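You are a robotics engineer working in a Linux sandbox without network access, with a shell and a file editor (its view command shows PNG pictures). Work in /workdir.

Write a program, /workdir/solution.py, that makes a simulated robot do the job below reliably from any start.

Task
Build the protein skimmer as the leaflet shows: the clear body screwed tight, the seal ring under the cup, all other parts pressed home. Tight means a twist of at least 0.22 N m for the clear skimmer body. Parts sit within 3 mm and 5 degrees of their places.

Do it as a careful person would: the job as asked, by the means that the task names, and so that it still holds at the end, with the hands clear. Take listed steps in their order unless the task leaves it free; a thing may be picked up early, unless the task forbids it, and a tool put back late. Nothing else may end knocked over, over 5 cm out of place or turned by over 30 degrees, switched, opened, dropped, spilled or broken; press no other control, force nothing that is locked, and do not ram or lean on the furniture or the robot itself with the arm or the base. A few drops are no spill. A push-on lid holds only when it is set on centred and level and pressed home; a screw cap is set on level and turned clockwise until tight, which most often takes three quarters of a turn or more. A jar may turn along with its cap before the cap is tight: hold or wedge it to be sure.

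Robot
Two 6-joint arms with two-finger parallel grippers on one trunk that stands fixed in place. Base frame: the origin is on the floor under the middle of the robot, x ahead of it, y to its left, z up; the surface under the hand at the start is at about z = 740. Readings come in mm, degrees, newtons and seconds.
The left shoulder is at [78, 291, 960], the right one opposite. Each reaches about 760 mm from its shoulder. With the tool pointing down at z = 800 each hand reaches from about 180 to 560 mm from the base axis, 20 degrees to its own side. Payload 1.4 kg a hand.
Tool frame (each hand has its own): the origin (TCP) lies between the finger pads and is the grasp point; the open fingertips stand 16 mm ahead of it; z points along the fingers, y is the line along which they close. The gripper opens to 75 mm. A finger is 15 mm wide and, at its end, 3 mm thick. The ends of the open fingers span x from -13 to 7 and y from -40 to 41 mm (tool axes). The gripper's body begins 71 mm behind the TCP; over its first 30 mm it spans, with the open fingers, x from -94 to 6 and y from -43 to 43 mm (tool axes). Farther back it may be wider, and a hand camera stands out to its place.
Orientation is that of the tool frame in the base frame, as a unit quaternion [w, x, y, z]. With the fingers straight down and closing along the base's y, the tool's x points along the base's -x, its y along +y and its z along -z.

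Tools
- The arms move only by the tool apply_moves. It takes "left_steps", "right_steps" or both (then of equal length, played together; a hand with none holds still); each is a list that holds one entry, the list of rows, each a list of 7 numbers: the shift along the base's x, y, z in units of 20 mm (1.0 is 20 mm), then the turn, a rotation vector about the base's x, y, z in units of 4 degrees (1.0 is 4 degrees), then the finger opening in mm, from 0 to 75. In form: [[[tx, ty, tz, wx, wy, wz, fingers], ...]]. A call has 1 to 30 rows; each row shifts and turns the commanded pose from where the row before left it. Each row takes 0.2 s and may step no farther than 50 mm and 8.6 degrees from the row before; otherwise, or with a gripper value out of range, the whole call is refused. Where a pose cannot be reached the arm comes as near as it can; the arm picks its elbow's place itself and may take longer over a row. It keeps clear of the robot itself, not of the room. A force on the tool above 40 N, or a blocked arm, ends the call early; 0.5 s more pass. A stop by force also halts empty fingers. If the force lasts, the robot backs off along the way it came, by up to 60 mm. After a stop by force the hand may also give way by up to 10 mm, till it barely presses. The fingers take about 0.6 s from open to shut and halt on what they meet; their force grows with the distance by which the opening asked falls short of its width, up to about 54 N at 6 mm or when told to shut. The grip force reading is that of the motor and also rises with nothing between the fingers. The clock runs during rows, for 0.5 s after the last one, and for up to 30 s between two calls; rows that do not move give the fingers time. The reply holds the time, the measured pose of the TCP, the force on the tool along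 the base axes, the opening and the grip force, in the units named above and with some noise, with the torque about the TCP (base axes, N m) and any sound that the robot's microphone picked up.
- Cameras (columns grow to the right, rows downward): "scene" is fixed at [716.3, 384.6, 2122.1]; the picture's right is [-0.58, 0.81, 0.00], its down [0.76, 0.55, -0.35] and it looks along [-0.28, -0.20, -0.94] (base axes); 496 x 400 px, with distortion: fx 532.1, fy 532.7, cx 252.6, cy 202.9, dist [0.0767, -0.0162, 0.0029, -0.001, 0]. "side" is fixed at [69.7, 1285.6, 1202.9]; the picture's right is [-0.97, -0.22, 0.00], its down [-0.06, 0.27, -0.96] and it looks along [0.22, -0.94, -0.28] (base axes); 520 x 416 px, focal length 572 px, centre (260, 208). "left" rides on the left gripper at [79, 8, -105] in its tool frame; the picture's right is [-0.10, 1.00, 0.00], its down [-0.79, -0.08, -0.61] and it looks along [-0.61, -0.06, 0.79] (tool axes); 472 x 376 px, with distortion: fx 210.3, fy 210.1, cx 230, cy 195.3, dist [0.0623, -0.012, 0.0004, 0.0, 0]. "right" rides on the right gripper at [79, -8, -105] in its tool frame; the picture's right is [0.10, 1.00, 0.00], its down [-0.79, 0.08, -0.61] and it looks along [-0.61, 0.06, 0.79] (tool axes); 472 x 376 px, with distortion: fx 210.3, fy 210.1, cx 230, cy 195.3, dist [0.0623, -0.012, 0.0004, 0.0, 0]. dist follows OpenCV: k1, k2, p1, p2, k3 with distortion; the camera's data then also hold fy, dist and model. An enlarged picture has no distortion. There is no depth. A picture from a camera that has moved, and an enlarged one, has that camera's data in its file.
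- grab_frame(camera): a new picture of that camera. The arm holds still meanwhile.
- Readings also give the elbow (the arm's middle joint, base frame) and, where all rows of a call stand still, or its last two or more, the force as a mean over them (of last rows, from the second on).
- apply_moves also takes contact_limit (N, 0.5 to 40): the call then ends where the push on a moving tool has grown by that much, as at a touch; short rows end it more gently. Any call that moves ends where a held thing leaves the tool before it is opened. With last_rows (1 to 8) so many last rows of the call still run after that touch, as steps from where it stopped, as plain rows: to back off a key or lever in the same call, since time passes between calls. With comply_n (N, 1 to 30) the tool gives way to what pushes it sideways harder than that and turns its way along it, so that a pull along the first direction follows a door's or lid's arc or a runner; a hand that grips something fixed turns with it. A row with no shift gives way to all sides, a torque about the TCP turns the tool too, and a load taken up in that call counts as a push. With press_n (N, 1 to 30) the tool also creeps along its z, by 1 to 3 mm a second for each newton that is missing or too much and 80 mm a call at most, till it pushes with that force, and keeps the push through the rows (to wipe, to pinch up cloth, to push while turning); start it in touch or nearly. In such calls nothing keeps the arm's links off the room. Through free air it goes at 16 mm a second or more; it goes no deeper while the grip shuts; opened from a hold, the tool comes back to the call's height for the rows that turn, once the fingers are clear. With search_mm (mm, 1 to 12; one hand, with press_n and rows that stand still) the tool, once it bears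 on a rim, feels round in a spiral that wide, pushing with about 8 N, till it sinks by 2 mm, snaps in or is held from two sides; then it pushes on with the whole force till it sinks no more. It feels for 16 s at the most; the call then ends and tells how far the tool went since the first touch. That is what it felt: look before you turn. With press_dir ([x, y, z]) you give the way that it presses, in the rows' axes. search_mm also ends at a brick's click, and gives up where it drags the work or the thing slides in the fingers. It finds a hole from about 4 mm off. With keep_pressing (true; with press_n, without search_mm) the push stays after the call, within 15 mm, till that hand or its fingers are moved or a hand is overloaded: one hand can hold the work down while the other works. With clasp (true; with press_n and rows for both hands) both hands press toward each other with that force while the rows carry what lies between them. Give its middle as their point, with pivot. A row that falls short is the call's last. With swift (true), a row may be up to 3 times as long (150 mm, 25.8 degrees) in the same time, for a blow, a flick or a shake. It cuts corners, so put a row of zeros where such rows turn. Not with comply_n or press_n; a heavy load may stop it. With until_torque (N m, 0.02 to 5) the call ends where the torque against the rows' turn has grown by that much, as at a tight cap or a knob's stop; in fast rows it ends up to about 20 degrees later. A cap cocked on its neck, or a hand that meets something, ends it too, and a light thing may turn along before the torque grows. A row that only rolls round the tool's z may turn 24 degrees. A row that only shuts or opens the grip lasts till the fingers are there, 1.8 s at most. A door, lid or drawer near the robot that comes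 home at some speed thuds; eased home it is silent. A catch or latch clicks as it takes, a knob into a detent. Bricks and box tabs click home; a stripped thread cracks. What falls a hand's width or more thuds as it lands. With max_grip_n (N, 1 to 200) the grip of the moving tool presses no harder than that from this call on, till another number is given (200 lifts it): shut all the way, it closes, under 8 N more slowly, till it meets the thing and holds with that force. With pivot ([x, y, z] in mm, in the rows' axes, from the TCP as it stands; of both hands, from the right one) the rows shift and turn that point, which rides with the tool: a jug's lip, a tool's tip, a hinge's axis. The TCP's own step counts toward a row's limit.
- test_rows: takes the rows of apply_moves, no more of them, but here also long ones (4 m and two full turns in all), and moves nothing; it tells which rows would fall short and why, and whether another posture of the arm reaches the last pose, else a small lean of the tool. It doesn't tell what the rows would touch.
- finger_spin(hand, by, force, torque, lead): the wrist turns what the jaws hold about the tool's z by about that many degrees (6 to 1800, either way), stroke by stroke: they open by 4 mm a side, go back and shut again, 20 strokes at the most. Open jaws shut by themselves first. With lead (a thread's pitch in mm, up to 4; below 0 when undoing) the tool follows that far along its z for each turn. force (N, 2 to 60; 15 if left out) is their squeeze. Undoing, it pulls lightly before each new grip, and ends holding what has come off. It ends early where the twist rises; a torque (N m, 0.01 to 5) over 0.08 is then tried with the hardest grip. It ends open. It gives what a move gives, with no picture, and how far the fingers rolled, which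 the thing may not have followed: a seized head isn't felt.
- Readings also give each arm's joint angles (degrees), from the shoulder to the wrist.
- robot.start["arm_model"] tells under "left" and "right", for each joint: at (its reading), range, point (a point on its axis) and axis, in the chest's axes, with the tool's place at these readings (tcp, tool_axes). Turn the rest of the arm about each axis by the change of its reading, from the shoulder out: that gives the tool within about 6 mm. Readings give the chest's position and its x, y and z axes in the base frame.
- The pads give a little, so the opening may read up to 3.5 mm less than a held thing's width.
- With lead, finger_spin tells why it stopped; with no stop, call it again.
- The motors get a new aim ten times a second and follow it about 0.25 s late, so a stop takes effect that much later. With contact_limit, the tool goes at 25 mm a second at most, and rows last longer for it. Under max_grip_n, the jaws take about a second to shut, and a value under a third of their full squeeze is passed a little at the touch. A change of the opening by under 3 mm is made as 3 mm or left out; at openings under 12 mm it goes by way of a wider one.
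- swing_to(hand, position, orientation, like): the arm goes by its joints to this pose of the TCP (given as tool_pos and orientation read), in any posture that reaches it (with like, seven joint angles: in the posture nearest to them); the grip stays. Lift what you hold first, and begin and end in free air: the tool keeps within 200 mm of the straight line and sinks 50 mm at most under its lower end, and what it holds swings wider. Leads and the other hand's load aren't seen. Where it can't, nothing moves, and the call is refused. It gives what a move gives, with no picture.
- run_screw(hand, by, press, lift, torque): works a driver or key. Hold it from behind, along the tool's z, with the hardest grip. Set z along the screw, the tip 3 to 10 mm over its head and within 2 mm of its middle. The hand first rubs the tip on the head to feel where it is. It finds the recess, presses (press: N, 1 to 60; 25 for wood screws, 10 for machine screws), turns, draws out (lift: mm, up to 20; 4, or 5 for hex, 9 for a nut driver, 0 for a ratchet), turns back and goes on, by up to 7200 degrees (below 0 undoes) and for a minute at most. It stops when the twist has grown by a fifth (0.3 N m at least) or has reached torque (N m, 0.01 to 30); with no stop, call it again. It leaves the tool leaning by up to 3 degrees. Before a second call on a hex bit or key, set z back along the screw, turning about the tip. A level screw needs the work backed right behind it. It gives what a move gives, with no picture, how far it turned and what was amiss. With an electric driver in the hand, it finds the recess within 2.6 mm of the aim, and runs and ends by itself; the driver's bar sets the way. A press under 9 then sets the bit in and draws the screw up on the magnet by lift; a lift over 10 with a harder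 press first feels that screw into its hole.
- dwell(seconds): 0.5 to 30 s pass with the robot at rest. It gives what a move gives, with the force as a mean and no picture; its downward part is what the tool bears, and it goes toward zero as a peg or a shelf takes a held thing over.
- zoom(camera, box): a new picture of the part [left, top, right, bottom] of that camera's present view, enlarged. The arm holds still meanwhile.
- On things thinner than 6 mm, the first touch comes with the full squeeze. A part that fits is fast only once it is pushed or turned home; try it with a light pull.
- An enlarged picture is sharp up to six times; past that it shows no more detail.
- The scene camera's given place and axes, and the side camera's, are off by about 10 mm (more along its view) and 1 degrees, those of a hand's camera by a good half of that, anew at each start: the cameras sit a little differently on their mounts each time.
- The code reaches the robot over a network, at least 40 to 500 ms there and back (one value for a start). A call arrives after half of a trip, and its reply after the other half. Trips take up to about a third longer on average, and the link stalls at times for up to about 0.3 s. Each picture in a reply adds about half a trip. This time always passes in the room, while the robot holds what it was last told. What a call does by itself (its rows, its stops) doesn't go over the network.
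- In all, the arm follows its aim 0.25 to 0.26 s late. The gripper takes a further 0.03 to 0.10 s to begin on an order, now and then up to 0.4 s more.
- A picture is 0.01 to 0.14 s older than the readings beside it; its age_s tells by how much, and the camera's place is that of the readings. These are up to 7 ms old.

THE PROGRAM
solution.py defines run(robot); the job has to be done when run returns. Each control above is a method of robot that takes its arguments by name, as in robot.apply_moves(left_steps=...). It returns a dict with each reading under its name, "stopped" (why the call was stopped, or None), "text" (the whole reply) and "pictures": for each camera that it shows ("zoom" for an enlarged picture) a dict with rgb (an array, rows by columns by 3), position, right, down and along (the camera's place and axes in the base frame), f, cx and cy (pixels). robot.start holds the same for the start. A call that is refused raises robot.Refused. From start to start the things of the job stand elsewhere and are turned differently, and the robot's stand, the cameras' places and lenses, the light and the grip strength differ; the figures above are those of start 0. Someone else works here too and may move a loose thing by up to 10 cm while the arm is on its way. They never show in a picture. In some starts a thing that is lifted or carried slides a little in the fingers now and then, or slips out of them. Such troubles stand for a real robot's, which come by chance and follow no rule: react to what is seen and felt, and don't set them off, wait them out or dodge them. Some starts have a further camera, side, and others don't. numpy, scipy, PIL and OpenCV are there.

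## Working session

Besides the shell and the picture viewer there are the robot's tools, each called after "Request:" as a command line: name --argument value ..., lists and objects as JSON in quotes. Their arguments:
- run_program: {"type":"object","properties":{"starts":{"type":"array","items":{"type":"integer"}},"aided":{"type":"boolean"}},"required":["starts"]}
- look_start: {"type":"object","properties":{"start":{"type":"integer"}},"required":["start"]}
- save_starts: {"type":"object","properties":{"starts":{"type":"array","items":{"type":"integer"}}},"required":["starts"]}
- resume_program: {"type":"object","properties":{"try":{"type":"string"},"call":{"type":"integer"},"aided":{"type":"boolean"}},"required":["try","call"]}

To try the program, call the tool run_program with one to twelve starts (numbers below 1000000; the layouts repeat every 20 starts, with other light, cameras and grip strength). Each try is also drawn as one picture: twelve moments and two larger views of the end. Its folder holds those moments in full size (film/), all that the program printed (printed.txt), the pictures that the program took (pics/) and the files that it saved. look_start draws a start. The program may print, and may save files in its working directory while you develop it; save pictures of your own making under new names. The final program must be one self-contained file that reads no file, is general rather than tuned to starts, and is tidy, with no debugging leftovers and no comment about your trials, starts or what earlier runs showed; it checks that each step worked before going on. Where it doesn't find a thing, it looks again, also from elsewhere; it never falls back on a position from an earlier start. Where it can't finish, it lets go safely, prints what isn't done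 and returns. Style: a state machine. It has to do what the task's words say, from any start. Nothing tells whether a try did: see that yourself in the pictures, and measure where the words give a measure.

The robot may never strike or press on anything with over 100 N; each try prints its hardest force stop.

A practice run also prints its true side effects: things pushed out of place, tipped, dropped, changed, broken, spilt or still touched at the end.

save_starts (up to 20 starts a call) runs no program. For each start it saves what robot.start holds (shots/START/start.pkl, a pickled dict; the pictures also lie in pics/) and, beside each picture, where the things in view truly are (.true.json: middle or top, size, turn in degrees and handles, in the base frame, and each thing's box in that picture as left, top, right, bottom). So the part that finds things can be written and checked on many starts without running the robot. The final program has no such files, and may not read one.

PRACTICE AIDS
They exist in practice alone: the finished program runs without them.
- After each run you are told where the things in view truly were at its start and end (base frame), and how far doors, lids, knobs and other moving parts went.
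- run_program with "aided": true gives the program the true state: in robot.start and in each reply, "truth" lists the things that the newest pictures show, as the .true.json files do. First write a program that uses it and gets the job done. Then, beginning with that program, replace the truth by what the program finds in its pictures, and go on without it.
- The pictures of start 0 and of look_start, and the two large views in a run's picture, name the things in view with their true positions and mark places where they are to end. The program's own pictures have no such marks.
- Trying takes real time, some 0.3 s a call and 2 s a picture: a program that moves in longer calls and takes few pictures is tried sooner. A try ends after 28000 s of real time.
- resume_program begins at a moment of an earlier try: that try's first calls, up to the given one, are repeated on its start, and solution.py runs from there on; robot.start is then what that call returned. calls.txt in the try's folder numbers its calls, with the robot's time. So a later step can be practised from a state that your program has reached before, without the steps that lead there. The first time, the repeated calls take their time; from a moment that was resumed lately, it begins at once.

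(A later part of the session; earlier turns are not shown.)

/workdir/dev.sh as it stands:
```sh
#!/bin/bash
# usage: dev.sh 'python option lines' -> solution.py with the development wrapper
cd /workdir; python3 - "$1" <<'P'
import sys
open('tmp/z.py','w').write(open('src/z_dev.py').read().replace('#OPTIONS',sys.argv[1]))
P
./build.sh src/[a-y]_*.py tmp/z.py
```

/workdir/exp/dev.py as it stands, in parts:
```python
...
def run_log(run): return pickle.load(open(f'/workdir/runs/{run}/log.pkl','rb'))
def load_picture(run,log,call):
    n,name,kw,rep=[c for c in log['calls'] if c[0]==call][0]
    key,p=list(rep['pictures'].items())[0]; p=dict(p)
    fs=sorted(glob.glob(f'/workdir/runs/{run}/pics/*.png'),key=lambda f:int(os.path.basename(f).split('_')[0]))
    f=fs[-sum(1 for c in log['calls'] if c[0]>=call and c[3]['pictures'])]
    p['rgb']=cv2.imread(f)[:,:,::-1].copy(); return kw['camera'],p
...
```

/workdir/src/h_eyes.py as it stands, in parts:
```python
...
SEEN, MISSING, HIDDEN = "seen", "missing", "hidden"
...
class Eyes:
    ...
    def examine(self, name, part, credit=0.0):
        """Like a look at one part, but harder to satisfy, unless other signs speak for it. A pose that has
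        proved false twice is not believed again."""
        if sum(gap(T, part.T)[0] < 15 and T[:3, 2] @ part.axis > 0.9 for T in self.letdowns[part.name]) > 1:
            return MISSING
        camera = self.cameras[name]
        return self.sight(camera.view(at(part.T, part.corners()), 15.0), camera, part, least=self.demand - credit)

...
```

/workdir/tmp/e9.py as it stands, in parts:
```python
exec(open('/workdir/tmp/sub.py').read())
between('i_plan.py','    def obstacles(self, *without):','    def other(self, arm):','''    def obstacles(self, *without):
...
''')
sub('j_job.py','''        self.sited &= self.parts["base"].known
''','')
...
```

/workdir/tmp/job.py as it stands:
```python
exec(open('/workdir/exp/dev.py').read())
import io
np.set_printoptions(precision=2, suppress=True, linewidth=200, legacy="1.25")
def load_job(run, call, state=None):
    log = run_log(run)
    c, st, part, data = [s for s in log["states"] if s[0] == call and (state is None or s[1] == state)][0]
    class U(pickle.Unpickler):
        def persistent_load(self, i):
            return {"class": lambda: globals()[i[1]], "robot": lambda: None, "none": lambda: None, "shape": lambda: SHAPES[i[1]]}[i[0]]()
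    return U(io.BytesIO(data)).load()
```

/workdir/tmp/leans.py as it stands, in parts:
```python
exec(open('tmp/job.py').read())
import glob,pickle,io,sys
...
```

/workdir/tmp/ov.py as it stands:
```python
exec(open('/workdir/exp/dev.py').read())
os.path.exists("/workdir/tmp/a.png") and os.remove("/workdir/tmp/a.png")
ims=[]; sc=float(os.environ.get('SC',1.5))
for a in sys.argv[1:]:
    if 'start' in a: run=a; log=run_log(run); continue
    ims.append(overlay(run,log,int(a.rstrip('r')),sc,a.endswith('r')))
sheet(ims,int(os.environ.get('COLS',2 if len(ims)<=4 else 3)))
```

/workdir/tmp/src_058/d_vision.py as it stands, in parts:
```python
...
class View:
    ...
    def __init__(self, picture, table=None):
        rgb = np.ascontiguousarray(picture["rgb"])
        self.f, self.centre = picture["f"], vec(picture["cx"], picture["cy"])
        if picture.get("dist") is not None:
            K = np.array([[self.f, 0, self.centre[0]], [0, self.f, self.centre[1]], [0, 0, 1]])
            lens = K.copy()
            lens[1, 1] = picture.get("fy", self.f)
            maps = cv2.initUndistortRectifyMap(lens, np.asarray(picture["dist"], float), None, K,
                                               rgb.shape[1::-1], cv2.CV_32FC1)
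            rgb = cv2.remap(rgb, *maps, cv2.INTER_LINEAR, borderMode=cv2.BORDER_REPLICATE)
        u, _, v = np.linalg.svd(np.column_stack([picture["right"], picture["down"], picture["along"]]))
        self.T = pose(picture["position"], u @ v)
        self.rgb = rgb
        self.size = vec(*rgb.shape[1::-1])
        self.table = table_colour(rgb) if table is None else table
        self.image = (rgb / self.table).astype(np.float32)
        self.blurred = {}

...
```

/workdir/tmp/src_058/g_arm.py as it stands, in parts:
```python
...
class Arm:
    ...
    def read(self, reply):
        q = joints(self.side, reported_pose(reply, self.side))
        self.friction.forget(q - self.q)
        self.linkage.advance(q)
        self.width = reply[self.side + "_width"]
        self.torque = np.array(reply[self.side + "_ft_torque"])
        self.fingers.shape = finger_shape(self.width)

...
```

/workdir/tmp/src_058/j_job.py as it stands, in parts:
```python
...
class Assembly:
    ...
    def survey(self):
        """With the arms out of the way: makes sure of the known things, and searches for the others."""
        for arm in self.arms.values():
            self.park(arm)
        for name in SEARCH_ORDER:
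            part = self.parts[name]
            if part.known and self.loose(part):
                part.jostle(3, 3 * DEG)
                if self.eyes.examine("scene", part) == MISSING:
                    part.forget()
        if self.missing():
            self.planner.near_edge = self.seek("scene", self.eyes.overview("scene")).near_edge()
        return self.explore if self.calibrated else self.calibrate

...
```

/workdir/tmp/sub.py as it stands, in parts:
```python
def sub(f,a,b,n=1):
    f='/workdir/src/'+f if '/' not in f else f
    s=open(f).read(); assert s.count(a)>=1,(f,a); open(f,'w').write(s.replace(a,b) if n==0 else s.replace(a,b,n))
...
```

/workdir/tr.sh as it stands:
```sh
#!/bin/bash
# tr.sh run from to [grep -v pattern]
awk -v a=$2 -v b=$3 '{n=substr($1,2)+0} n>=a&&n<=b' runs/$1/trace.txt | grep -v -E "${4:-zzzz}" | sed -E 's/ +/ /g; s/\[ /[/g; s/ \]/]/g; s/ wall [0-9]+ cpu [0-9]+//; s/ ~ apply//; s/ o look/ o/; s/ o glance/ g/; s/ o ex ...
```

```bash
cd /workdir && export OMP_NUM_THREADS=1; grep "truth\| o \|not where\|missed\|== [sreg]" runs/059_start154/trace.txt | grep -v "examine scene \(leaflet\|base\|muffler\|lid\|knob\|pipe\|cup\) \|glance" | cut -c1-110 | head -90; SC=1 COLS=3 python3 tmp/ov.py 059_start154 $(grep "examine scene body \|look right body\|look left body" runs/059_start154/trace.txt | awk -F'[][]' '{print $2}' | sed -n '1,3p;7,9p')
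```

```text
[107] == recover body left wall 90 cpu 0 [205.52  19.01   2.21]
[108]    truth [485.0, -325.0, 785.0] 103 -18.00 [729.0, 840.0] base [379.0, -73.0, 773.0] 118.00 0
[108] == get_clear body left wall 90 cpu 0 [205.52  19.01   2.21]
[110]    truth [485.0, -325.0, 785.0] 103 -18.00 [729.0, 840.0] base [379.0, -73.0, 773.0] 118.00 0
[110] == survey body left wall 92 cpu 0 [205.52  19.01   2.21]
[115]    o examine scene holder!missing 0.44/0/246/1.6
[132]    o examine scene holder!missing 0.22/0/247/0.3
[133]    o examine scene holder!missing 0.22/0/247/0.2
[134]    o examine scene tube!missing 0.40/0/87/1.3
[135]    o examine scene tube!missing 0.40/1/85/1.3
[136]    o examine scene body 0.62/2/281/0.8
[136]    truth [485.0, -325.0, 785.0] 103 -18.00 [729.0, 840.0] base [379.0, -73.0, 773.0] 118.00 0
[136] == explore body left wall 118 cpu 10 [241.76   9.74  99.66]
[143]    o examine side tube!missing 0.46/0/137/2.4
[144]    o examine side tube!missing 0.46/0/128/2.5
[145]    o examine side tube!missing 0.47/0/134/2.6
[149]    o examine left holder!missing 0.24/1/137/4.2
[150]    o examine left holder!missing 0.04/0/117/1.2
[151]    o examine left holder!missing 0.35/1/121/1.4
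[152]    o examine left tube!missing 0.38/2/83/2.8
[153]    o examine left tube!missing 0.40/2/77/2.8
[154]    o examine left tube!missing 0.28/1/83/2.3
[164]    o examine left holder!missing 0.42/4/138/7.0
[165]    o examine left holder!missing 0.27/0/152/4.0
[166]    o examine left tube!missing 0.32/0/80/2.4
[167]    o examine left tube!missing 0.35/0/84/2.0
[174]    o examine left holder!missing 0.46/0/115/3.3
[185]    o examine right tube!missing 0.38/1/134/1.5
[186]    o examine right tube!missing 0.38/0/120/1.1
[187]    o examine right tube!missing 0.26/1/133/1.9
[194]    o examine right tube!missing 0.37/0/143/0.9
[195]    o examine right tube!missing 0.37/0/128/0.1
[196]    o examine right tube!missing 0.27/1/129/2.6
[200]    o examine right ring!missing 0.24/10/75/9.9
[201]    o examine right tube 0.47/0/142/0.3
[208]    o examine right ring!missing 0.35/3/167/3.7
[215]    truth [485.0, -325.0, 785.0] 103 -18.00 [729.0, 840.0] base [379.0, -73.0, 773.0] 118.00 0
[215] == reach body right wall 184 cpu 28 [241.89   9.88  99.68]
[218]    o look right body!missing 0.16/1/198/0.9
[219]    o look right body!missing 0.19/2/197/7.3
[219] reach: the body is not where it was
[219]    truth [485.0, -325.0, 785.0] 103 -18.00 [729.0, 840.0] base [379.0, -73.0, 773.0] 118.00 0
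[219] == recover body right wall 189 cpu 28 [241.86   9.92  99.68]
[219]    truth [485.0, -325.0, 785.0] 103 -18.00 [729.0, 840.0] base [379.0, -73.0, 773.0] 118.00 0
[219] == get_clear body right wall 189 cpu 28 [241.86   9.92  99.68]
[221]    truth [485.0, -325.0, 785.0] 103 -18.00 [729.0, 840.0] base [379.0, -73.0, 773.0] 118.00 0
[221] == survey body right wall 191 cpu 28 [241.86   9.92  99.68]
[225]    o examine scene tube!missing 0.11/2/87/5.0
[226]    o examine scene body!missing 0.60/1/281/1.0
[243]    o examine scene holder!missing 0.22/0/248/0.3
[244]    o examine scene holder!missing 0.22/0/248/0.3
[245]    o examine scene tube!missing 0.40/0/85/1.5
[246]    o examine scene tube!missing 0.40/0/87/1.5
[247]    o examine scene tube!missing 0.43/1/85/1.5
[248]    o examine scene body 0.62/1/281/0.5
[248]    truth [485.0, -325.0, 785.0] 103 -18.00 [729.0, 840.0] base [379.0, -73.0, 773.0] 118.00 0
[248] == explore body right wall 214 cpu 39 [241.91   9.86  99.67]
[255]    o examine side tube!missing 0.46/1/137/1.7
[256]    o examine side tube!missing 0.46/0/128/2.4
[257]    o examine side tube!missing 0.36/2/122/2.9
[270]    o examine left holder!missing 0.38/1/132/3.5
[271]    o examine left holder!missing 0.08/3/150/6.4
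[272]    o examine left tube!missing 0.35/0/80/1.2
[273]    o examine left tube!missing 0.35/0/84/1.3
[274]    o examine left tube!missing 0.35/0/86/2.5
[281]    o examine left ring!missing 0.34/17/66/13.2
[292]    o examine right tube!missing 0.40/0/132/0.6
[293]    o examine right tube!missing 0.38/0/118/1.2
[294]    o examine right tube!missing 0.25/0/121/1.3
[301]    o examine right tube!missing 0.35/0/128/0.9
[302]    o examine right tube!missing 0.35/0/143/0.7
[303]    o examine right tube!missing 0.36/0/143/1.0
[307]    o examine right ring!missing 0.38/11/157/13.1
[308]    o examine right tube 0.45/0/140/1.0
[318]    o examine right holder!missing 0.34/0/323/1.4
[319]    o examine right holder!missing 0.34/1/321/2.1
[323]    truth [485.0, -325.0, 785.0] 103 -18.00 [729.0, 840.0] base [379.0, -73.0, 773.0] 118.00 0
[323] == reach body right wall 285 cpu 57 [242.02  10.    99.68]
[326]    o look right body!missing 0.14/3/201/1.1
[327]    o look right body!missing 0.26/11/199/14.9
[327] reach: the body is not where it was
[327]    truth [485.0, -325.0, 785.0] 103 -18.00 [729.0, 840.0] base [379.0, -73.0, 773.0] 118.00 0
[327] == recover body right wall 290 cpu 58 [242.01  10.03  99.68]
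[327]    truth [485.0, -325.0, 785.0] 103 -18.00 [729.0, 840.0] base [379.0, -73.0, 773.0] 118.00 0
[327] == get_clear body right wall 290 cpu 58 [242.01  10.03  99.68]
[329]    truth [485.0, -325.0, 785.0] 103 -18.00 [729.0, 840.0] base [379.0, -73.0, 773.0] 118.00 0
[329] == survey body right wall 292 cpu 58 [242.01  10.03  99.68]
[333]    o examine scene tube!missing 0.09/3/87/6.0
[333]    o examine scene 
[350]    o examine scene holder!missing 0.22/0/248/0.4
```

View /workdir/tmp/a.png

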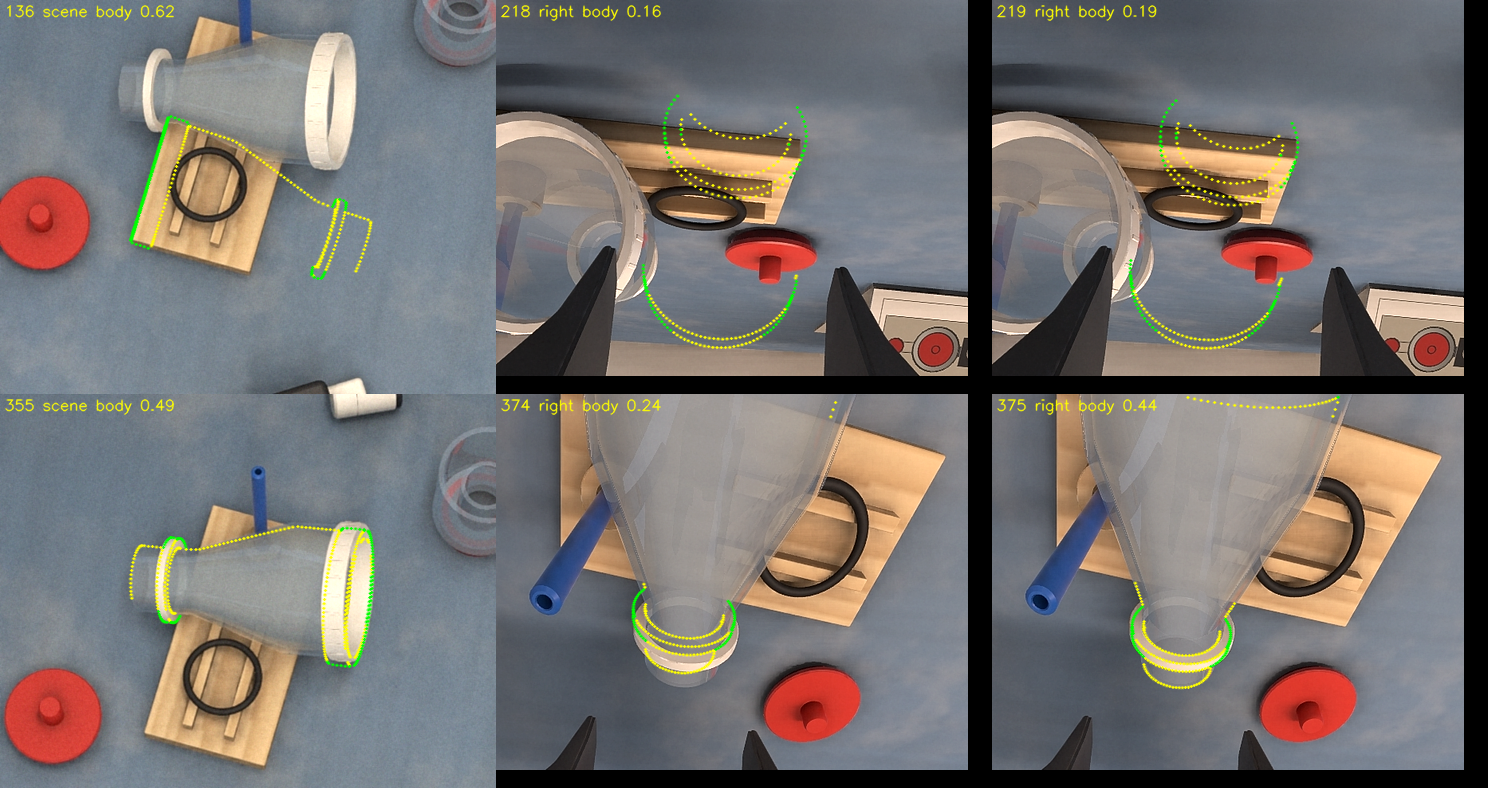

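```bash
cd /workdir && python3 - <<'E'
exec(open('tmp/sub.py').read())
sub('j_job.py','''                if self.eyes.examine("scene", part) == MISSING:
''','''                covered = self.part.rest is None and part is not self.part  # what has fallen may lie on it
                if self.eyes.examine("scene", part, 0.25 * covered) == MISSING:
''')
E
./dev.sh 'RESUME=("058_start154",107,"recover")
STOP_AT = lambda job, state, part: state == "line_up"'
```

```text
(no output)
```

Request:
resume_program --try "058_start154" --call 107 --aided true

```text
start 154: the program ran to its end; ended at 257 s after 89 calls; force stops 0; side effects: sk body is still touched; picture: runs/060_start154/film.png
truly, at the start (base frame, mm): skimmer base middle [379.0, -73.0, 773.0], turned 118.0 degrees; black seal ring middle [490.0, -277.0, 761.0], turned -95.0 degrees; red bubble plate middle [442.0, 105.0, 750.0], turned 33.0 degrees; clear skimmer body middle [590.0, 346.0, 773.0], turned -113.0 degrees; collection cup middle [357.0, -410.0, 771.0], turned 176.0 degrees; red cup lid middle [589.0, -237.0, 753.0], turned -87.0 degrees; grey drain pipe middle [405.0, 335.0, 797.0], turned -87.0 degrees; red level knob middle [543.0, -30.0, 754.0], turned -100.0 degrees; blue air tube middle [482.0, -359.0, 800.0], turned -95.0 degrees; white air muffler middle [440.0, -473.0, 753.0], turned -160.0 degrees; skimmer parts holder middle [487.0, -307.0, 754.0], turned -95.0 degrees
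truly, at the end (base frame, mm): skimmer base middle [379.0, -73.0, 773.0], turned 118.0 degrees; black seal ring middle [491.0, -276.0, 761.0], turned -91.0 degrees; red bubble plate middle [379.0, -73.0, 798.0], turned 17.0 degrees; clear skimmer body middle [403.0, -246.0, 849.0], turned 143.0 degrees; collection cup middle [357.0, -410.0, 771.0], turned 176.0 degrees; red cup lid middle [589.0, -237.0, 753.0], turned -87.0 degrees; grey drain pipe middle [405.0, 335.0, 797.0], turned -87.0 degrees; red level knob middle [543.0, -30.0, 754.0], turned -100.0 degrees; blue air tube middle [484.0, -363.0, 800.0], turned -87.0 degrees; white air muffler middle [440.0, -473.0, 753.0], turned -160.0 degrees; skimmer parts holder middle [488.0, -308.0, 754.0], turned -95.0 degrees
wall 116 cpu 21 calls 196
```

```bash
cd /workdir && grep " o \|not where\|missed\|== [sreg]" runs/060_start154/trace.txt | grep -v "examine scene \(leaflet\|base\|muffler\|lid\|knob\|pipe\|cup\) \|glance" | cut -c1-110 | head -50
```

```text
[107] == recover body left wall 0 cpu 0 [205.52  19.01   2.21]
[108] == get_clear body left wall 1 cpu 0 [205.52  19.01   2.21]
[110] == survey body left wall 2 cpu 0 [205.52  19.01   2.21]
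[115]    o examine scene holder 0.44/0/246/1.7
[116]    o examine scene ring 0.80/1/215/2.8
[117]    o examine scene tube 0.95/4/74/6.2
[134]    o examine scene body!missing 0.32/1/297/1.2
[135]    o examine scene body 0.84/10/295/12.5
[135] == explore body left wall 27 cpu 9 [262.08  14.71 102.26]
[135] == reach body right wall 32 cpu 13 [262.08  14.71 102.26]
[138]    o look right body 0.96/0/156/0.9
[140]    o look right body 0.97/4/137/2.6
[143]    o look right body 0.98/0/125/0.7
[147]    o look right body 0.94/0/139/0.4
[147] == grasp body right wall 43 cpu 14 [257.81  24.4  102.27]
[150]    o look right fingers 0.92/1/78/0.7; body 0.90/0/161/0.2
[150] == set_down body right wall 48 cpu 14 [257.67  63.4  102.65]
[152]    o look right fingers 0.90/0/77/0.5; body 0.85/0/180/0.4
[159]    o look scene body 0.90/1/96/11.9
[160]    o look right body 0.89/0/189/0.9
[160] == reach body right wall 66 cpu 19 [261.86   9.79  99.69]
[162]    o look right body 0.79/1/137/1.9
[164]    o look right body 0.83/1/140/1.6
[168]    o look right body 0.81/0/143/0.8
[168] == grasp body right wall 76 cpu 20 [261.6    9.8   99.68]
[171]    o look right fingers 0.89/0/87/0.4; body 0.81/0/103/0.3
[171] == set_down body right wall 81 cpu 20 [262.74  48.87  99.52]
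[173]    o look right fingers 0.96/0/88/0.2; body 0.91/0/68/0.3
[181]    o look right body 0.82/0/103/1.0
[181] == reach body right wall 99 cpu 20 [178.05 -34.04   0.03]
[184]    o look right body 0.74/1/223/0.8
[186]    o look right body 0.72/1/213/1.1
[189]    o look right body 0.71/1/203/0.9
[193]    o look right body 0.72/0/201/0.3
[193] == grasp body right wall 111 cpu 21 [176.41 -33.96   0.01]
[196]    o look right fingers 0.95/1/93/0.7; body 0.80/0/78/0.5
```

```bash
cd /workdir && ./dev.sh 'DROPS = lambda r: [str(r.choice(["body", "base", "cup"])), str(r.choice(["plate", "lid", "pipe", "knob", "tube", "muffler", "ring"]))]'
```

```text
(no output)
```

Request:
run_program --starts '[156,157,158,159,160,161,162,168,169,173,174,172]' --aided true

```text
start 156: the program ran to its end; ended at 850 s after 552 calls; force stops 0; side effects: none; picture: runs/061_start156/film.png
truly, at the start (base frame, mm): skimmer base middle [288.0, 113.0, 773.0], turned -130.0 degrees; black seal ring middle [286.0, -313.0, 761.0], turned -63.0 degrees; red bubble plate middle [256.0, 325.0, 750.0], turned 78.0 degrees; clear skimmer body middle [457.0, -71.0, 773.0], turned -156.0 degrees; collection cup middle [340.0, -624.0, 771.0], turned -34.0 degrees; red cup lid middle [427.0, -221.0, 753.0], turned -53.0 degrees; grey drain pipe middle [431.0, 245.0, 797.0], turned -104.0 degrees; red level knob middle [474.0, 330.0, 754.0], turned 133.0 degrees; blue air tube middle [324.0, -386.0, 800.0], turned -63.0 degrees; white air muffler middle [258.0, -69.0, 753.0], turned -57.0 degrees; skimmer parts holder middle [300.0, -340.0, 754.0], turned -63.0 degrees; leaflet middle [696.0, -196.0, 873.0], turned -97.0 degrees
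truly, at the end (base frame, mm): skimmer base middle [321.0, 80.0, 773.0], turned 75.0 degrees; black seal ring middle [322.0, 80.0, 893.0], turned -148.0 degrees; red bubble plate middle [321.0, 80.0, 798.0], turned -21.0 degrees; clear skimmer body middle [321.0, 80.0, 842.0], turned 28.0 degrees; collection cup middle [321.0, 80.0, 926.0], turned 67.0 degrees; red cup lid middle [321.0, 80.0, 964.0], turned -16.0 degrees; grey drain pipe middle [403.0, 161.0, 750.0], turned -173.0 degrees; red level knob middle [476.0, 329.0, 754.0], turned 133.0 degrees; blue air tube middle [325.0, -387.0, 800.0], turned -63.0 degrees; white air muffler middle [258.0, -69.0, 753.0], turned -57.0 degrees; skimmer parts holder middle [301.0, -340.0, 754.0], turned -63.0 degrees; purple rock middle [319.0, 796.0, 765.0], turned -5.0 degrees
[59] set_down: the base has slipped out of the fingers
[170] drop test: the body in row 18 of 30
[171] set_down: the body has slipped out of the fingers
[460] choose: there is no way to bring the pipe home
[479] choose: there is no way to bring the pipe home
[487] choose: there is no way to bring the pipe home
[495] choose: there is no way to bring the pipe home
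[503] choose: there is no way to bring the pipe home
[511] choose: there is no way to bring the pipe home
[519] choose: there is no way to bring the pipe home
[527] choose: there is no way to bring the pipe home
[535] choose: there is no way to bring the pipe home
[543] choose: there is no way to bring the pipe home
[551] choose: there is no way to bring the pipe home
[552] Not fitted: pipe, knob, tube, muffler
wall 1119 cpu 133 calls 552

start 157: the program ran to its end; ended at 1280 s after 1021 calls; force stops 0; side effects: none; picture: runs/061_start157/film.png
truly, at the start (base frame, mm): skimmer base middle [418.0, 65.0, 773.0], turned 103.0 degrees; black seal ring middle [576.0, -203.0, 761.0], turned -119.0 degrees; red bubble plate middle [467.0, 236.0, 750.0], turned 84.0 degrees; clear skimmer body middle [301.0, 326.0, 773.0], turned -163.0 degrees; collection cup middle [383.0, -429.0, 771.0], turned -46.0 degrees; red cup lid middle [280.0, -150.0, 753.0], turned 148.0 degrees; grey drain pipe middle [467.0, 390.0, 797.0], turned -65.0 degrees; red level knob middle [259.0, 91.0, 754.0], turned 97.0 degrees; blue air tube middle [537.0, -275.0, 800.0], turned -119.0 degrees; white air muffler middle [374.0, -338.0, 753.0], turned -29.0 degrees; skimmer parts holder middle [562.0, -229.0, 754.0], turned -119.0 degrees; leaflet middle [739.0, 117.0, 873.0], turned -111.0 degrees
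truly, at the end (base frame, mm): skimmer base middle [305.0, 2.0, 773.0], turned 60.0 degrees; black seal ring middle [350.0, 0.0, 775.0], turned -135.0 degrees; red bubble plate middle [305.0, 2.0, 798.0], turned 49.0 degrees; clear skimmer body middle [305.0, 2.0, 842.0], turned -129.0 degrees; collection cup middle [383.0, -429.0, 771.0], turned -46.0 degrees; red cup lid middle [280.0, -150.0, 753.0], turned 148.0 degrees; grey drain pipe middle [467.0, 390.0, 797.0], turned -65.0 degrees; red level knob middle [259.0, 91.0, 754.0], turned 97.0 degrees; blue air tube middle [536.0, -275.0, 800.0], turned -118.0 degrees; white air muffler middle [374.0, -338.0, 753.0], turned -29.0 degrees
[297] drop test: the ring in row 10 of 13
[298] line_up: the ring has slipped out of the fingers
[410] find_ring: the ring is not on the neck
[525] choose: the ring is nowhere to be seen
[637] choose: the ring is nowhere to be seen
[700] reach: the ring is not where it was
[830] reach: the ring is not where it was
[924] choose: the ring is nowhere to be seen
[1021] Not fitted: ring, cup, lid, pipe, knob, tube, muffler
wall 1644 cpu 217 calls 1021

start 158: the program ran to its end; ended at 1010 s after 638 calls; force stops 0; side effects: none; picture: runs/061_start158/film.png
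truly, at the start (base frame, mm): skimmer base middle [508.0, 0.0, 773.0], turned 106.0 degrees; black seal ring middle [564.0, -210.0, 761.0], turned -111.0 degrees; red bubble plate middle [360.0, 47.0, 750.0], turned 64.0 degrees; clear skimmer body middle [430.0, 285.0, 773.0], turned 142.0 degrees; collection cup middle [476.0, -379.0, 771.0], turned 21.0 degrees; red cup lid middle [370.0, -65.0, 753.0], turned -63.0 degrees; grey drain pipe middle [522.0, 216.0, 797.0], turned -91.0 degrees; red level knob middle [642.0, 338.0, 754.0], turned -123.0 degrees; blue air tube middle [534.0, -286.0, 800.0], turned -111.0 degrees; white air muffler middle [398.0, -224.0, 753.0], turned -2.0 degrees; skimmer parts holder middle [553.0, -238.0, 754.0], turned -111.0 degrees
truly, at the end (base frame, mm): skimmer base middle [458.0, -87.0, 773.0], turned 68.0 degrees; black seal ring middle [458.0, -86.0, 893.0], turned -73.0 degrees; red bubble plate middle [458.0, -87.0, 798.0], turned 38.0 degrees; clear skimmer body middle [458.0, -87.0, 842.0], turned 122.0 degrees; collection cup middle [458.0, -87.0, 926.0], turned 62.0 degrees; red cup lid middle [458.0, -87.0, 964.0], turned -23.0 degrees; grey drain pipe middle [484.0, -24.0, 826.0], turned 92.0 degrees; red level knob middle [484.0, -24.0, 881.0], turned 147.0 degrees; blue air tube middle [520.0, -182.0, 744.0], turned -15.0 degrees; white air muffler middle [398.0, -224.0, 753.0], turned -2.0 degrees
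[144] grasp: the body has slipped out of the fingers
[567] drop test: the tube in row 6 of 10
[568] line_up: the tube has slipped out of the fingers
[583] choose: there is no way to bring the tube home
[589] choose: there is no way to bring the tube home
[595] choose: there is no way to bring the tube home
[601] choose: there is no way to bring the tube home
[607] choose: there is no way to bring the tube home
[613] choose: there is no way to bring the tube home
[619] choose: there is no way to bring the tube home
[625] choose: there is no way to bring the tube home
[631] choose: there is no way to bring the tube home
[637] choose: there is no way to bring the tube home
[638] Not fitted: tube, muffler
wall 1279 cpu 114 calls 638

start 159: the program ran to its end; ended at 1769 s after 993 calls; force stops 0; side effects: none; picture: runs/061_start159/film.png
truly, at the start (base frame, mm): skimmer base middle [525.0, 129.0, 773.0], turned 158.0 degrees; black seal ring middle [629.0, -81.0, 761.0], turned -115.0 degrees; red bubble plate middle [381.0, 397.0, 750.0], turned 115.0 degrees; clear skimmer body middle [669.0, 542.0, 773.0], turned 58.0 degrees; collection cup middle [426.0, -318.0, 771.0], turned -98.0 degrees; red cup lid middle [361.0, 186.0, 753.0], turned 16.0 degrees; grey drain pipe middle [484.0, 346.0, 797.0], turned -91.0 degrees; red level knob middle [708.0, 290.0, 754.0], turned -37.0 degrees; blue air tube middle [595.0, -156.0, 800.0], turned -115.0 degrees; white air muffler middle [379.0, -210.0, 753.0], turned -42.0 degrees
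truly, at the end (base frame, mm): skimmer base middle [372.0, -35.0, 773.0], turned 90.0 degrees; black seal ring middle [629.0, -81.0, 761.0], turned -115.0 degrees; red bubble plate middle [372.0, -35.0, 798.0], turned 21.0 degrees; clear skimmer body middle [783.0, 714.0, 773.0], turned -50.0 degrees; collection cup middle [426.0, -318.0, 771.0], turned -98.0 degrees; red cup lid middle [361.0, 186.0, 753.0], turned 16.0 degrees; grey drain pipe middle [484.0, 346.0, 797.0], turned -91.0 degrees; red level knob middle [708.0, 290.0, 754.0], turned -37.0 degrees; blue air tube middle [595.0, -156.0, 800.0], turned -115.0 degrees; white air muffler middle [379.0, -210.0, 753.0], turned -42.0 degrees
[82] reach: the plate is not where it was
[125] drop test: the plate in row 13 of 20
[126] line_up: the plate has slipped out of the fingers
[222] drop test: the body in row 5 of 14
[223] set_down: the body has slipped out of the fingers
[315] choose: the body is nowhere to be seen
[401] choose: the body is nowhere to be seen
[486] choose: the body is nowhere to be seen
[525] reach: the body is not where it was
[613] choose: the body is nowhere to be seen
[697] choose: the body is nowhere to be seen
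[784] choose: the body is nowhere to be seen
[823] reach: the body is not where it was
[910] choose: the body is nowhere to be seen
[992] choose: the body is nowhere to be seen
[993] Not fitted: body, ring, cup, lid, pipe, knob, tube, muffler
wall 2242 cpu 551 calls 993

start 160: the program ran to its end; ended at 1349 s after 987 calls; force stops 0; side effects: none; picture: runs/061_start160/film.png
truly, at the start (base frame, mm): skimmer base middle [318.0, 15.0, 773.0], turned 107.0 degrees; black seal ring middle [300.0, -207.0, 761.0], turned -100.0 degrees; red bubble plate middle [460.0, 475.0, 750.0], turned 32.0 degrees; clear skimmer body middle [448.0, 303.0, 773.0], turned 153.0 degrees; collection cup middle [495.0, -257.0, 771.0], turned 131.0 degrees; red cup lid middle [540.0, -17.0, 753.0], turned 115.0 degrees; grey drain pipe middle [319.0, 405.0, 797.0], turned -96.0 degrees; red level knob middle [460.0, 125.0, 754.0], turned -117.0 degrees; blue air tube middle [285.0, -287.0, 800.0], turned -100.0 degrees; white air muffler middle [449.0, -391.0, 753.0], turned 36.0 degrees; skimmer parts holder middle [295.0, -236.0, 754.0], turned -100.0 degrees
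truly, at the end (base frame, mm): skimmer base middle [318.0, 16.0, 773.0], turned 107.0 degrees; black seal ring middle [318.0, 15.0, 893.0], turned 73.0 degrees; red bubble plate middle [318.0, 16.0, 798.0], turned -68.0 degrees; clear skimmer body middle [318.0, 16.0, 842.0], turned -122.0 degrees; collection cup middle [318.0, 16.0, 926.0], turned -177.0 degrees; red cup lid middle [318.0, 16.0, 964.0], turned 135.0 degrees; grey drain pipe middle [299.0, 81.0, 826.0], turned -63.0 degrees; red level knob middle [299.0, 81.0, 881.0], turned -31.0 degrees; blue air tube middle [337.0, -47.0, 840.0], turned -149.0 degrees; white air muffler middle [337.0, -47.0, 897.0], turned -43.0 degrees; skimmer parts holder middle [292.0, -236.0, 754.0], turned -102.0 degrees
[63] drop test: the plate in row 16 of 24
[64] line_up: the plate has slipped out of the fingers
[143] set_down: the body has slipped out of the fingers
[208] set_down: the body has slipped out of the fingers
[249] drop test: the body in row 7 of 16
[250] set_down: the body has slipped out of the fingers
[278] reach: the body is not where it was
[347] set_down: the body has slipped out of the fingers
[412] set_down: the body has slipped out of the fingers
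[471] line_up: the body has slipped out of the fingers
[987] The skimmer is built.
wall 1822 cpu 230 calls 987

start 161: the program ran to its end; ended at 1491 s after 935 calls; force stops 0; side effects: none; picture: runs/061_start161/film.png
truly, at the start (base frame, mm): skimmer base middle [383.0, -9.0, 773.0], turned -7.0 degrees; black seal ring middle [417.0, -209.0, 761.0], turned -72.0 degrees; red bubble plate middle [576.0, 88.0, 750.0], turned -79.0 degrees; clear skimmer body middle [412.0, 182.0, 773.0], turned -146.0 degrees; collection cup middle [380.0, -505.0, 771.0], turned 154.0 degrees; red cup lid middle [327.0, -407.0, 753.0], turned 31.0 degrees; grey drain pipe middle [575.0, 273.0, 797.0], turned -126.0 degrees; red level knob middle [567.0, -20.0, 754.0], turned 66.0 degrees; blue air tube middle [443.0, -287.0, 800.0], turned -72.0 degrees; white air muffler middle [304.0, -115.0, 753.0], turned 115.0 degrees; skimmer parts holder middle [427.0, -237.0, 754.0], turned -72.0 degrees
truly, at the end (base frame, mm): skimmer base middle [383.0, -9.0, 773.0], turned -7.0 degrees; black seal ring middle [417.0, -209.0, 761.0], turned -72.0 degrees; red bubble plate middle [383.0, -9.0, 798.0], turned -106.0 degrees; clear skimmer body middle [342.0, -82.0, 794.0], turned 168.0 degrees; collection cup middle [380.0, -505.0, 771.0], turned 154.0 degrees; red cup lid middle [327.0, -407.0, 753.0], turned 31.0 degrees; grey drain pipe middle [575.0, 273.0, 797.0], turned -126.0 degrees; red level knob middle [567.0, -20.0, 754.0], turned 66.0 degrees; blue air tube middle [443.0, -287.0, 800.0], turned -72.0 degrees; white air muffler middle [292.0, -105.0, 753.0], turned 17.0 degrees
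[109] drop test: the body in row 20 of 30
[110] set_down: the body has slipped out of the fingers
[197] choose: the body is nowhere to be seen
[279] choose: the body is nowhere to be seen
[362] choose: the body is nowhere to be seen
[447] choose: the body is nowhere to be seen
[530] choose: the body is nowhere to be seen
[608] reach: the body is not where it was
[688] reach: the body is not where it was
[773] choose: the body is nowhere to be seen
[848] reach: the body is not where it was
[934] choose: the body is nowhere to be seen
[935] Not fitted: body, ring, cup, lid, pipe, knob, tube, muffler
wall 2172 cpu 633 calls 935

start 162: the program ran to its end; ended at 1324 s after 1130 calls; force stops 0; side effects: none; picture: runs/061_start162/film.png
truly, at the start (base frame, mm): skimmer base middle [290.0, 31.0, 773.0], turned -152.0 degrees; black seal ring middle [514.0, -179.0, 761.0], turned -87.0 degrees; red bubble plate middle [342.0, 233.0, 750.0], turned -143.0 degrees; clear skimmer body middle [508.0, 69.0, 773.0], turned -10.0 degrees; collection cup middle [313.0, -276.0, 771.0], turned -97.0 degrees; red cup lid middle [225.0, -289.0, 753.0], turned 105.0 degrees; grey drain pipe middle [272.0, 351.0, 797.0], turned -106.0 degrees; red level knob middle [382.0, 373.0, 754.0], turned -29.0 degrees; blue air tube middle [518.0, -261.0, 800.0], turned -87.0 degrees; white air muffler middle [198.0, -102.0, 753.0], turned -32.0 degrees; skimmer parts holder middle [516.0, -209.0, 754.0], turned -87.0 degrees
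truly, at the end (base frame, mm): skimmer base middle [290.0, 32.0, 773.0], turned -153.0 degrees; black seal ring middle [290.0, 31.0, 893.0], turned 26.0 degrees; red bubble plate middle [290.0, 32.0, 798.0], turned -175.0 degrees; clear skimmer body middle [290.0, 32.0, 842.0], turned 38.0 degrees; collection cup middle [290.0, 32.0, 926.0], turned 102.0 degrees; red cup lid middle [290.0, 32.0, 964.0], turned -151.0 degrees; grey drain pipe middle [229.0, 1.0, 826.0], turned 151.0 degrees; blue air tube middle [518.0, -261.0, 800.0], turned -87.0 degrees; white air muffler middle [198.0, -102.0, 753.0], turned -32.0 degrees
[319] drop test: the cup in row 7 of 15
[320] line_up: the cup has slipped out of the fingers
[343] reach: the cup is not where it was
[420] feel: the cup does not go in
[574] drop test: the knob in row 21 of 25
[575] line_up: the knob has slipped out of the fingers
[648] choose: the knob is nowhere to be seen
[717] choose: the knob is nowhere to be seen
[786] choose: the knob is nowhere to be seen
[855] choose: the knob is nowhere to be seen
[924] choose: the knob is nowhere to be seen
[952] reach: the knob is not where it was
[965] reach: the knob is not where it was
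[1036] choose: the knob is nowhere to be seen
[1105] choose: the knob is nowhere to be seen
[1130] Not fitted: knob, tube, muffler
wall 1883 cpu 159 calls 1130

start 168: the program ran to its end; ended at 1200 s after 683 calls; force stops 0; side effects: none; picture: runs/061_start168/film.png
truly, at the start (base frame, mm): skimmer base middle [444.0, 5.0, 773.0], turned -67.0 degrees; black seal ring middle [358.0, -266.0, 761.0], turned -56.0 degrees; red bubble plate middle [267.0, -131.0, 750.0], turned -11.0 degrees; clear skimmer body middle [606.0, 386.0, 773.0], turned -140.0 degrees; collection cup middle [580.0, -488.0, 771.0], turned 150.0 degrees; red cup lid middle [305.0, 45.0, 753.0], turned -116.0 degrees; grey drain pipe middle [521.0, 224.0, 797.0], turned -57.0 degrees; red level knob middle [454.0, 315.0, 754.0], turned 175.0 degrees; blue air tube middle [404.0, -333.0, 800.0], turned -56.0 degrees; white air muffler middle [572.0, -110.0, 753.0], turned -112.0 degrees; skimmer parts holder middle [374.0, -290.0, 754.0], turned -56.0 degrees
truly, at the end (base frame, mm): skimmer base middle [376.0, -73.0, 773.0], turned 121.0 degrees; black seal ring middle [375.0, -73.0, 893.0], turned -51.0 degrees; red bubble plate middle [376.0, -73.0, 798.0], turned -34.0 degrees; clear skimmer body middle [376.0, -73.0, 842.0], turned 146.0 degrees; collection cup middle [376.0, -73.0, 926.0], turned 18.0 degrees; red cup lid middle [376.0, -73.0, 964.0], turned -145.0 degrees; grey drain pipe middle [341.0, -14.0, 826.0], turned 109.0 degrees; red level knob middle [341.0, -14.0, 881.0], turned -138.0 degrees; blue air tube middle [409.0, -130.0, 840.0], turned -74.0 degrees; white air muffler middle [409.0, -130.0, 897.0], turned -80.0 degrees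; skimmer parts holder middle [371.0, -290.0, 754.0], turned -57.0 degrees
[84] drop test: the plate in row 2 of 9
[85] line_up: the plate has slipped out of the fingers
[387] drop test: the cup in row 9 of 20
[388] line_up: the cup has slipped out of the fingers
[683] The skimmer is built.
wall 1468 cpu 109 calls 683

start 169: the program ran to its end; ended at 1132 s after 665 calls; force stops 0; side effects: none; picture: runs/061_start169/film.png
truly, at the start (base frame, mm): skimmer base middle [349.0, -31.0, 773.0], turned -24.0 degrees; black seal ring middle [346.0, -223.0, 761.0], turned -67.0 degrees; red bubble plate middle [403.0, 416.0, 750.0], turned 123.0 degrees; clear skimmer body middle [530.0, 255.0, 773.0], turned 51.0 degrees; collection cup middle [393.0, -452.0, 771.0], turned 1.0 degrees; red cup lid middle [523.0, -191.0, 753.0], turned 82.0 degrees; grey drain pipe middle [312.0, 308.0, 797.0], turned -102.0 degrees; red level knob middle [196.0, 15.0, 754.0], turned -162.0 degrees; blue air tube middle [378.0, -298.0, 800.0], turned -67.0 degrees; white air muffler middle [236.0, -390.0, 753.0], turned -15.0 degrees; skimmer parts holder middle [358.0, -250.0, 754.0], turned -67.0 degrees; leaflet middle [693.0, -136.0, 873.0], turned -95.0 degrees
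truly, at the end (base frame, mm): skimmer base middle [283.0, -37.0, 773.0], turned 75.0 degrees; black seal ring middle [282.0, -37.0, 893.0], turned 1.0 degrees; red bubble plate middle [283.0, -37.0, 798.0], turned 62.0 degrees; clear skimmer body middle [283.0, -37.0, 842.0], turned 40.0 degrees; collection cup middle [283.0, -37.0, 926.0], turned 76.0 degrees; red cup lid middle [283.0, -37.0, 964.0], turned 117.0 degrees; grey drain pipe middle [300.0, 29.0, 826.0], turned -82.0 degrees; red level knob middle [300.0, 29.0, 881.0], turned 178.0 degrees; blue air tube middle [266.0, -101.0, 840.0], turned -106.0 degrees; white air muffler middle [266.0, -101.0, 897.0], turned -91.0 degrees; skimmer parts holder middle [355.0, -245.0, 754.0], turned -71.0 degrees
[86] drop test: the plate in row 22 of 23
[87] line_up: the plate has slipped out of the fingers
[542] grasp: the fingers have missed the knob
[545] survey: the right arm was stopped: out of reach
[665] The skimmer is built.
wall 1273 cpu 98 calls 665

start 173: the program ran to its end; ended at 999 s after 705 calls; force stops 0; side effects: none; picture: runs/061_start173/film.png
truly, at the start (base frame, mm): skimmer base middle [509.0, 38.0, 773.0], turned -2.0 degrees; black seal ring middle [428.0, -263.0, 761.0], turned -117.0 degrees; red bubble plate middle [616.0, 345.0, 750.0], turned 143.0 degrees; clear skimmer body middle [436.0, 186.0, 773.0], turned -79.0 degrees; collection cup middle [583.0, -396.0, 771.0], turned -105.0 degrees; red cup lid middle [492.0, -462.0, 753.0], turned -177.0 degrees; grey drain pipe middle [372.0, 357.0, 797.0], turned -79.0 degrees; red level knob middle [554.0, 147.0, 754.0], turned -78.0 degrees; blue air tube middle [391.0, -336.0, 800.0], turned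 -117.0 degrees; white air muffler middle [532.0, -203.0, 753.0], turned -154.0 degrees; skimmer parts holder middle [414.0, -290.0, 754.0], turned -117.0 degrees
truly, at the end (base frame, mm): skimmer base middle [343.0, 39.0, 773.0], turned 110.0 degrees; black seal ring middle [343.0, 39.0, 893.0], turned -26.0 degrees; red bubble plate middle [343.0, 39.0, 798.0], turned 90.0 degrees; clear skimmer body middle [343.0, 39.0, 842.0], turned -168.0 degrees; collection cup middle [343.0, 39.0, 926.0], turned -40.0 degrees; red cup lid middle [343.0, 39.0, 964.0], turned -111.0 degrees; grey drain pipe middle [320.0, 103.0, 826.0], turned -24.0 degrees; red level knob middle [320.0, 103.0, 881.0], turned -133.0 degrees; blue air tube middle [366.0, -23.0, 840.0], turned -140.0 degrees; white air muffler middle [366.0, -23.0, 897.0], turned 1.0 degrees; skimmer parts holder middle [412.0, -289.0, 754.0], turned -118.0 degrees
[65] drop test: the base in row 1 of 20
[66] set_down: the base has slipped out of the fingers
[173] close_in: the body is not where it was
[614] drop test: the muffler in row 7 of 20
[615] line_up: the muffler has slipped out of the fingers
[705] The skimmer is built.
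wall 1333 cpu 149 calls 705

start 174: the program ran to its end; ended at 1163 s after 746 calls; force stops 0; side effects: none; picture: runs/061_start174/film.png
truly, at the start (base frame, mm): skimmer base middle [379.0, -73.0, 773.0], turned 118.0 degrees; black seal ring middle [490.0, -277.0, 761.0], turned -95.0 degrees; red bubble plate middle [442.0, 105.0, 750.0], turned 33.0 degrees; clear skimmer body middle [590.0, 346.0, 773.0], turned -113.0 degrees; collection cup middle [357.0, -410.0, 771.0], turned 176.0 degrees; red cup lid middle [589.0, -237.0, 753.0], turned -87.0 degrees; grey drain pipe middle [405.0, 335.0, 797.0], turned -87.0 degrees; red level knob middle [543.0, -30.0, 754.0], turned -100.0 degrees; blue air tube middle [482.0, -359.0, 800.0], turned -95.0 degrees; white air muffler middle [440.0, -473.0, 753.0], turned -160.0 degrees; skimmer parts holder middle [487.0, -307.0, 754.0], turned -95.0 degrees
truly, at the end (base frame, mm): skimmer base middle [379.0, -73.0, 773.0], turned 118.0 degrees; black seal ring middle [379.0, -73.0, 893.0], turned 40.0 degrees; red bubble plate middle [379.0, -73.0, 798.0], turned 22.0 degrees; clear skimmer body middle [379.0, -73.0, 842.0], turned -129.0 degrees; collection cup middle [379.0, -73.0, 926.0], turned -132.0 degrees; red cup lid middle [379.0, -73.0, 964.0], turned -54.0 degrees; grey drain pipe middle [347.0, -13.0, 826.0], turned -58.0 degrees; red level knob middle [347.0, -13.0, 881.0], turned 116.0 degrees; blue air tube middle [337.0, -491.0, 744.0], turned 117.0 degrees; white air muffler middle [440.0, -473.0, 753.0], turned -160.0 degrees
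[442] drop test: the tube in row 2 of 12
[443] line_up: the tube has slipped out of the fingers
[498] close_in: the tube is not where it was
[520] close_in: the tube is not where it was
[577] close_in: the tube is not where it was
[599] close_in: the tube is not where it was
[654] close_in: the tube is not where it was
[676] close_in: the tube is not where it was
[726] reach: the tube is not where it was
[746] Not fitted: tube, muffler
wall 1441 cpu 124 calls 746

start 172: the program ran to its end; ended at 992 s after 693 calls; force stops 0; side effects: none; picture: runs/061_start172/film.png
truly, at the start (base frame, mm): skimmer base middle [568.0, 85.0, 773.0], turned 119.0 degrees; black seal ring middle [404.0, -51.0, 761.0], turned -92.0 degrees; red bubble plate middle [355.0, 128.0, 750.0], turned -14.0 degrees; clear skimmer body middle [541.0, 351.0, 773.0], turned 72.0 degrees; collection cup middle [523.0, -355.0, 771.0], turned 70.0 degrees; red cup lid middle [465.0, -215.0, 753.0], turned 98.0 degrees; grey drain pipe middle [628.0, 423.0, 797.0], turned -68.0 degrees; red level knob middle [399.0, 218.0, 754.0], turned 53.0 degrees; blue air tube middle [401.0, -133.0, 800.0], turned -92.0 degrees; white air muffler middle [628.0, -197.0, 753.0], turned 80.0 degrees; skimmer parts holder middle [403.0, -81.0, 754.0], turned -92.0 degrees
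truly, at the end (base frame, mm): skimmer base middle [439.0, 109.0, 773.0], turned 65.0 degrees; black seal ring middle [439.0, 109.0, 893.0], turned -109.0 degrees; red bubble plate middle [439.0, 109.0, 798.0], turned -10.0 degrees; clear skimmer body middle [439.0, 109.0, 842.0], turned 143.0 degrees; collection cup middle [439.0, 109.0, 926.0], turned 130.0 degrees; red cup lid middle [439.0, 109.0, 964.0], turned 128.0 degrees; grey drain pipe middle [468.0, 170.0, 826.0], turned -128.0 degrees; red level knob middle [468.0, 170.0, 881.0], turned 48.0 degrees; blue air tube middle [412.0, 49.0, 840.0], turned -143.0 degrees; white air muffler middle [412.0, 49.0, 897.0], turned -64.0 degrees
[133] drop test: the body in row 18 of 30
[134] set_down: the body has slipped out of the fingers
[561] drop test: the tube in row 0 of 10
[562] line_up: the tube has slipped out of the fingers
[693] The skimmer is built.
wall 1243 cpu 126 calls 693
```

```bash
cd /workdir; export OMP_NUM_THREADS=1; for c in 143 208 347 412 471; do ./tr.sh 061_start160 $((c-4)) $c | grep -v "recover\|has slipped" | sed 's/F \[.*\] w/w/; s/base \[.*//' | cut -c1-110 | tr '\n' ';'; echo; echo; done; python3 - <<'E'
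import cv2,glob,numpy as np,pickle
exec(open('tmp/job.py').read())
ims=[]
for s,p in ((156,(403,161,750)),(157,(350,0,775)),(158,(520,-182,744)),(161,(342,-82,794)),(162,(229,1,760)),(174,(337,-491,744))):
    run='061_start%d'%s; log=run_log(run); best=None
    for c in log['calls'][::-1][:330]:
        if c[1]=='zoom' and c[2]['camera']=='scene':
            P=c[3]['pictures']['zoom']; d=np.array(p)-P['position']; z=d@P['along']; u=P['cx']+P['f']*(d@P['right'])/z; v=P['cy']+P['f']*(d@P['down'])/z
            m=min(u,490-u,v,390-v)
            if m>40 and (best is None or m>best[0]+30): best=(m,c[0])
    im=load_picture(run,log,best[1])[1]['rgb'][:,:,::-1]; im=cv2.resize(im,(500,400)); cv2.putText(im,'%d'%s,(4,18),0,.7,(0,255,255),2); ims.append(im)
cv2.imwrite('tmp/a.png',np.vstack([np.hstack(ims[:3]),np.hstack(ims[3:])]))
E
```

```text
[139] o left body 0.56/1/189/1.5;[139] truth [448, 303, 773] 100 153 [723, 823] ;[139] == grasp body left [319.54 10.09 99.75];[140] l 2 [385.3 333 769.1] w 36 53.70 ;[141] l 8 [387 332.8 811.1] w 36 53.70 ;[142] o left fingers 0.91/0/95/0.4; body 0.99/0/45/1.0;[142] truth [449, 302, 814] 100 153 [764, 864] ;[142] == set_down body left [320.74 50.59 99.24];[143] l 24 [465.4 255.5 954.7] w 0 39.30 stopped in row 23 (left hand): the held thing left the tool; the comm;[143] truth [545, 143, 773] 100 71 [714, 832] ;

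[204] o left body 0.95/0/107/0.7;[204] truth [471, 245, 771] 100 0 [713, 830] ;[204] == grasp body left [224.79 9.93 99.64];[205] l 2 [465.4 311.7 760.3] w 36 54.60 ;[206] l 8 [464 308.5 799.6] w 36 53.60 ;[207] o left fingers 0.93/0/95/0.6; body 0.97/0/62/0.2;[207] truth [470, 242, 811] 101 0 [751, 871] ;[207] == set_down body left [222.74 51.51 100.6];[208] l 24 [467.5 242.5 952.4] w 0 41.90 stopped in row 24 (left hand): the held thing left the tool; the comm;[208] truth [602, 219, 783] 100 -103 [724, 841] ;

[343] o left fingers 0.93/0/95/0.3; body 0.77/0/72/0.2;[343] truth [429, 342, 812] 101 -2 [761, 864] ;[343] == set_down body left [282.26 51.86 100.69];[344] l 25 [433.2 246.4 917.8] w 37.10 54.30 ;[345] o left fingers 0.97/0/94/0.1; body 0.79/0/55/0.1;[346] g left body 0.71/0/52/0.1; lid 0.90/1/51/2.9; ;[347] l 8 [434.8 246.8 903.7] w 0 38.10 stopped in row 2 (left hand): the held thing left the tool; the comman;[347] truth [562, 283, 784] 106 -58 [713, 856] ;

[408] l 2 [425.3 411.7 761.8] w 36 53.90 ;[409] l 8 [423.4 406.8 801.6] w 37.10 0.10 ;[410] o left fingers 0.67/9/95/1.9; body!missing 0.20/3/75/3.1;[411] o left fingers!missing 0.01/0/94/0.0; body!missing 0.19/1/78/3.9;[411] truth [417, 348, 772] 100 31 [715, 829] ;[411] == set_down body left [276 53.47 101.09];[412] l 27 [424.2 406.9 812.7] w 0 39.80 stopped in row 1 (left hand): the held thing left the tool; the comma;[412] truth [422, 347, 773] 100 18 [711, 834] ;

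[467] o left body 0.78/0/205/0.4;[467] truth [463, 267, 808] 0 -159 [740, 875] ;[467] == grasp body left [291.43 -33.7 0.08];[468] l 2 [462.5 263.9 877.5] w 37.10 54.40 ;[469] l 8 [458.4 263.6 914] w 37.10 54.20 ;[470] o left fingers 0.94/0/95/0.1; body 0.85/0/82/0.6;[470] truth [458, 266, 843] 1 -159 [775, 912] ;[470] == line_up body left [287.27 3.09 1.43];[471] l 15 [417.2 130.9 969.6] w 0 38.80 stopped in row 6 (left hand): the held thing left the tool; the comma;[471] truth [584, 74, 773] 100 -14 [718, 828] ;
```

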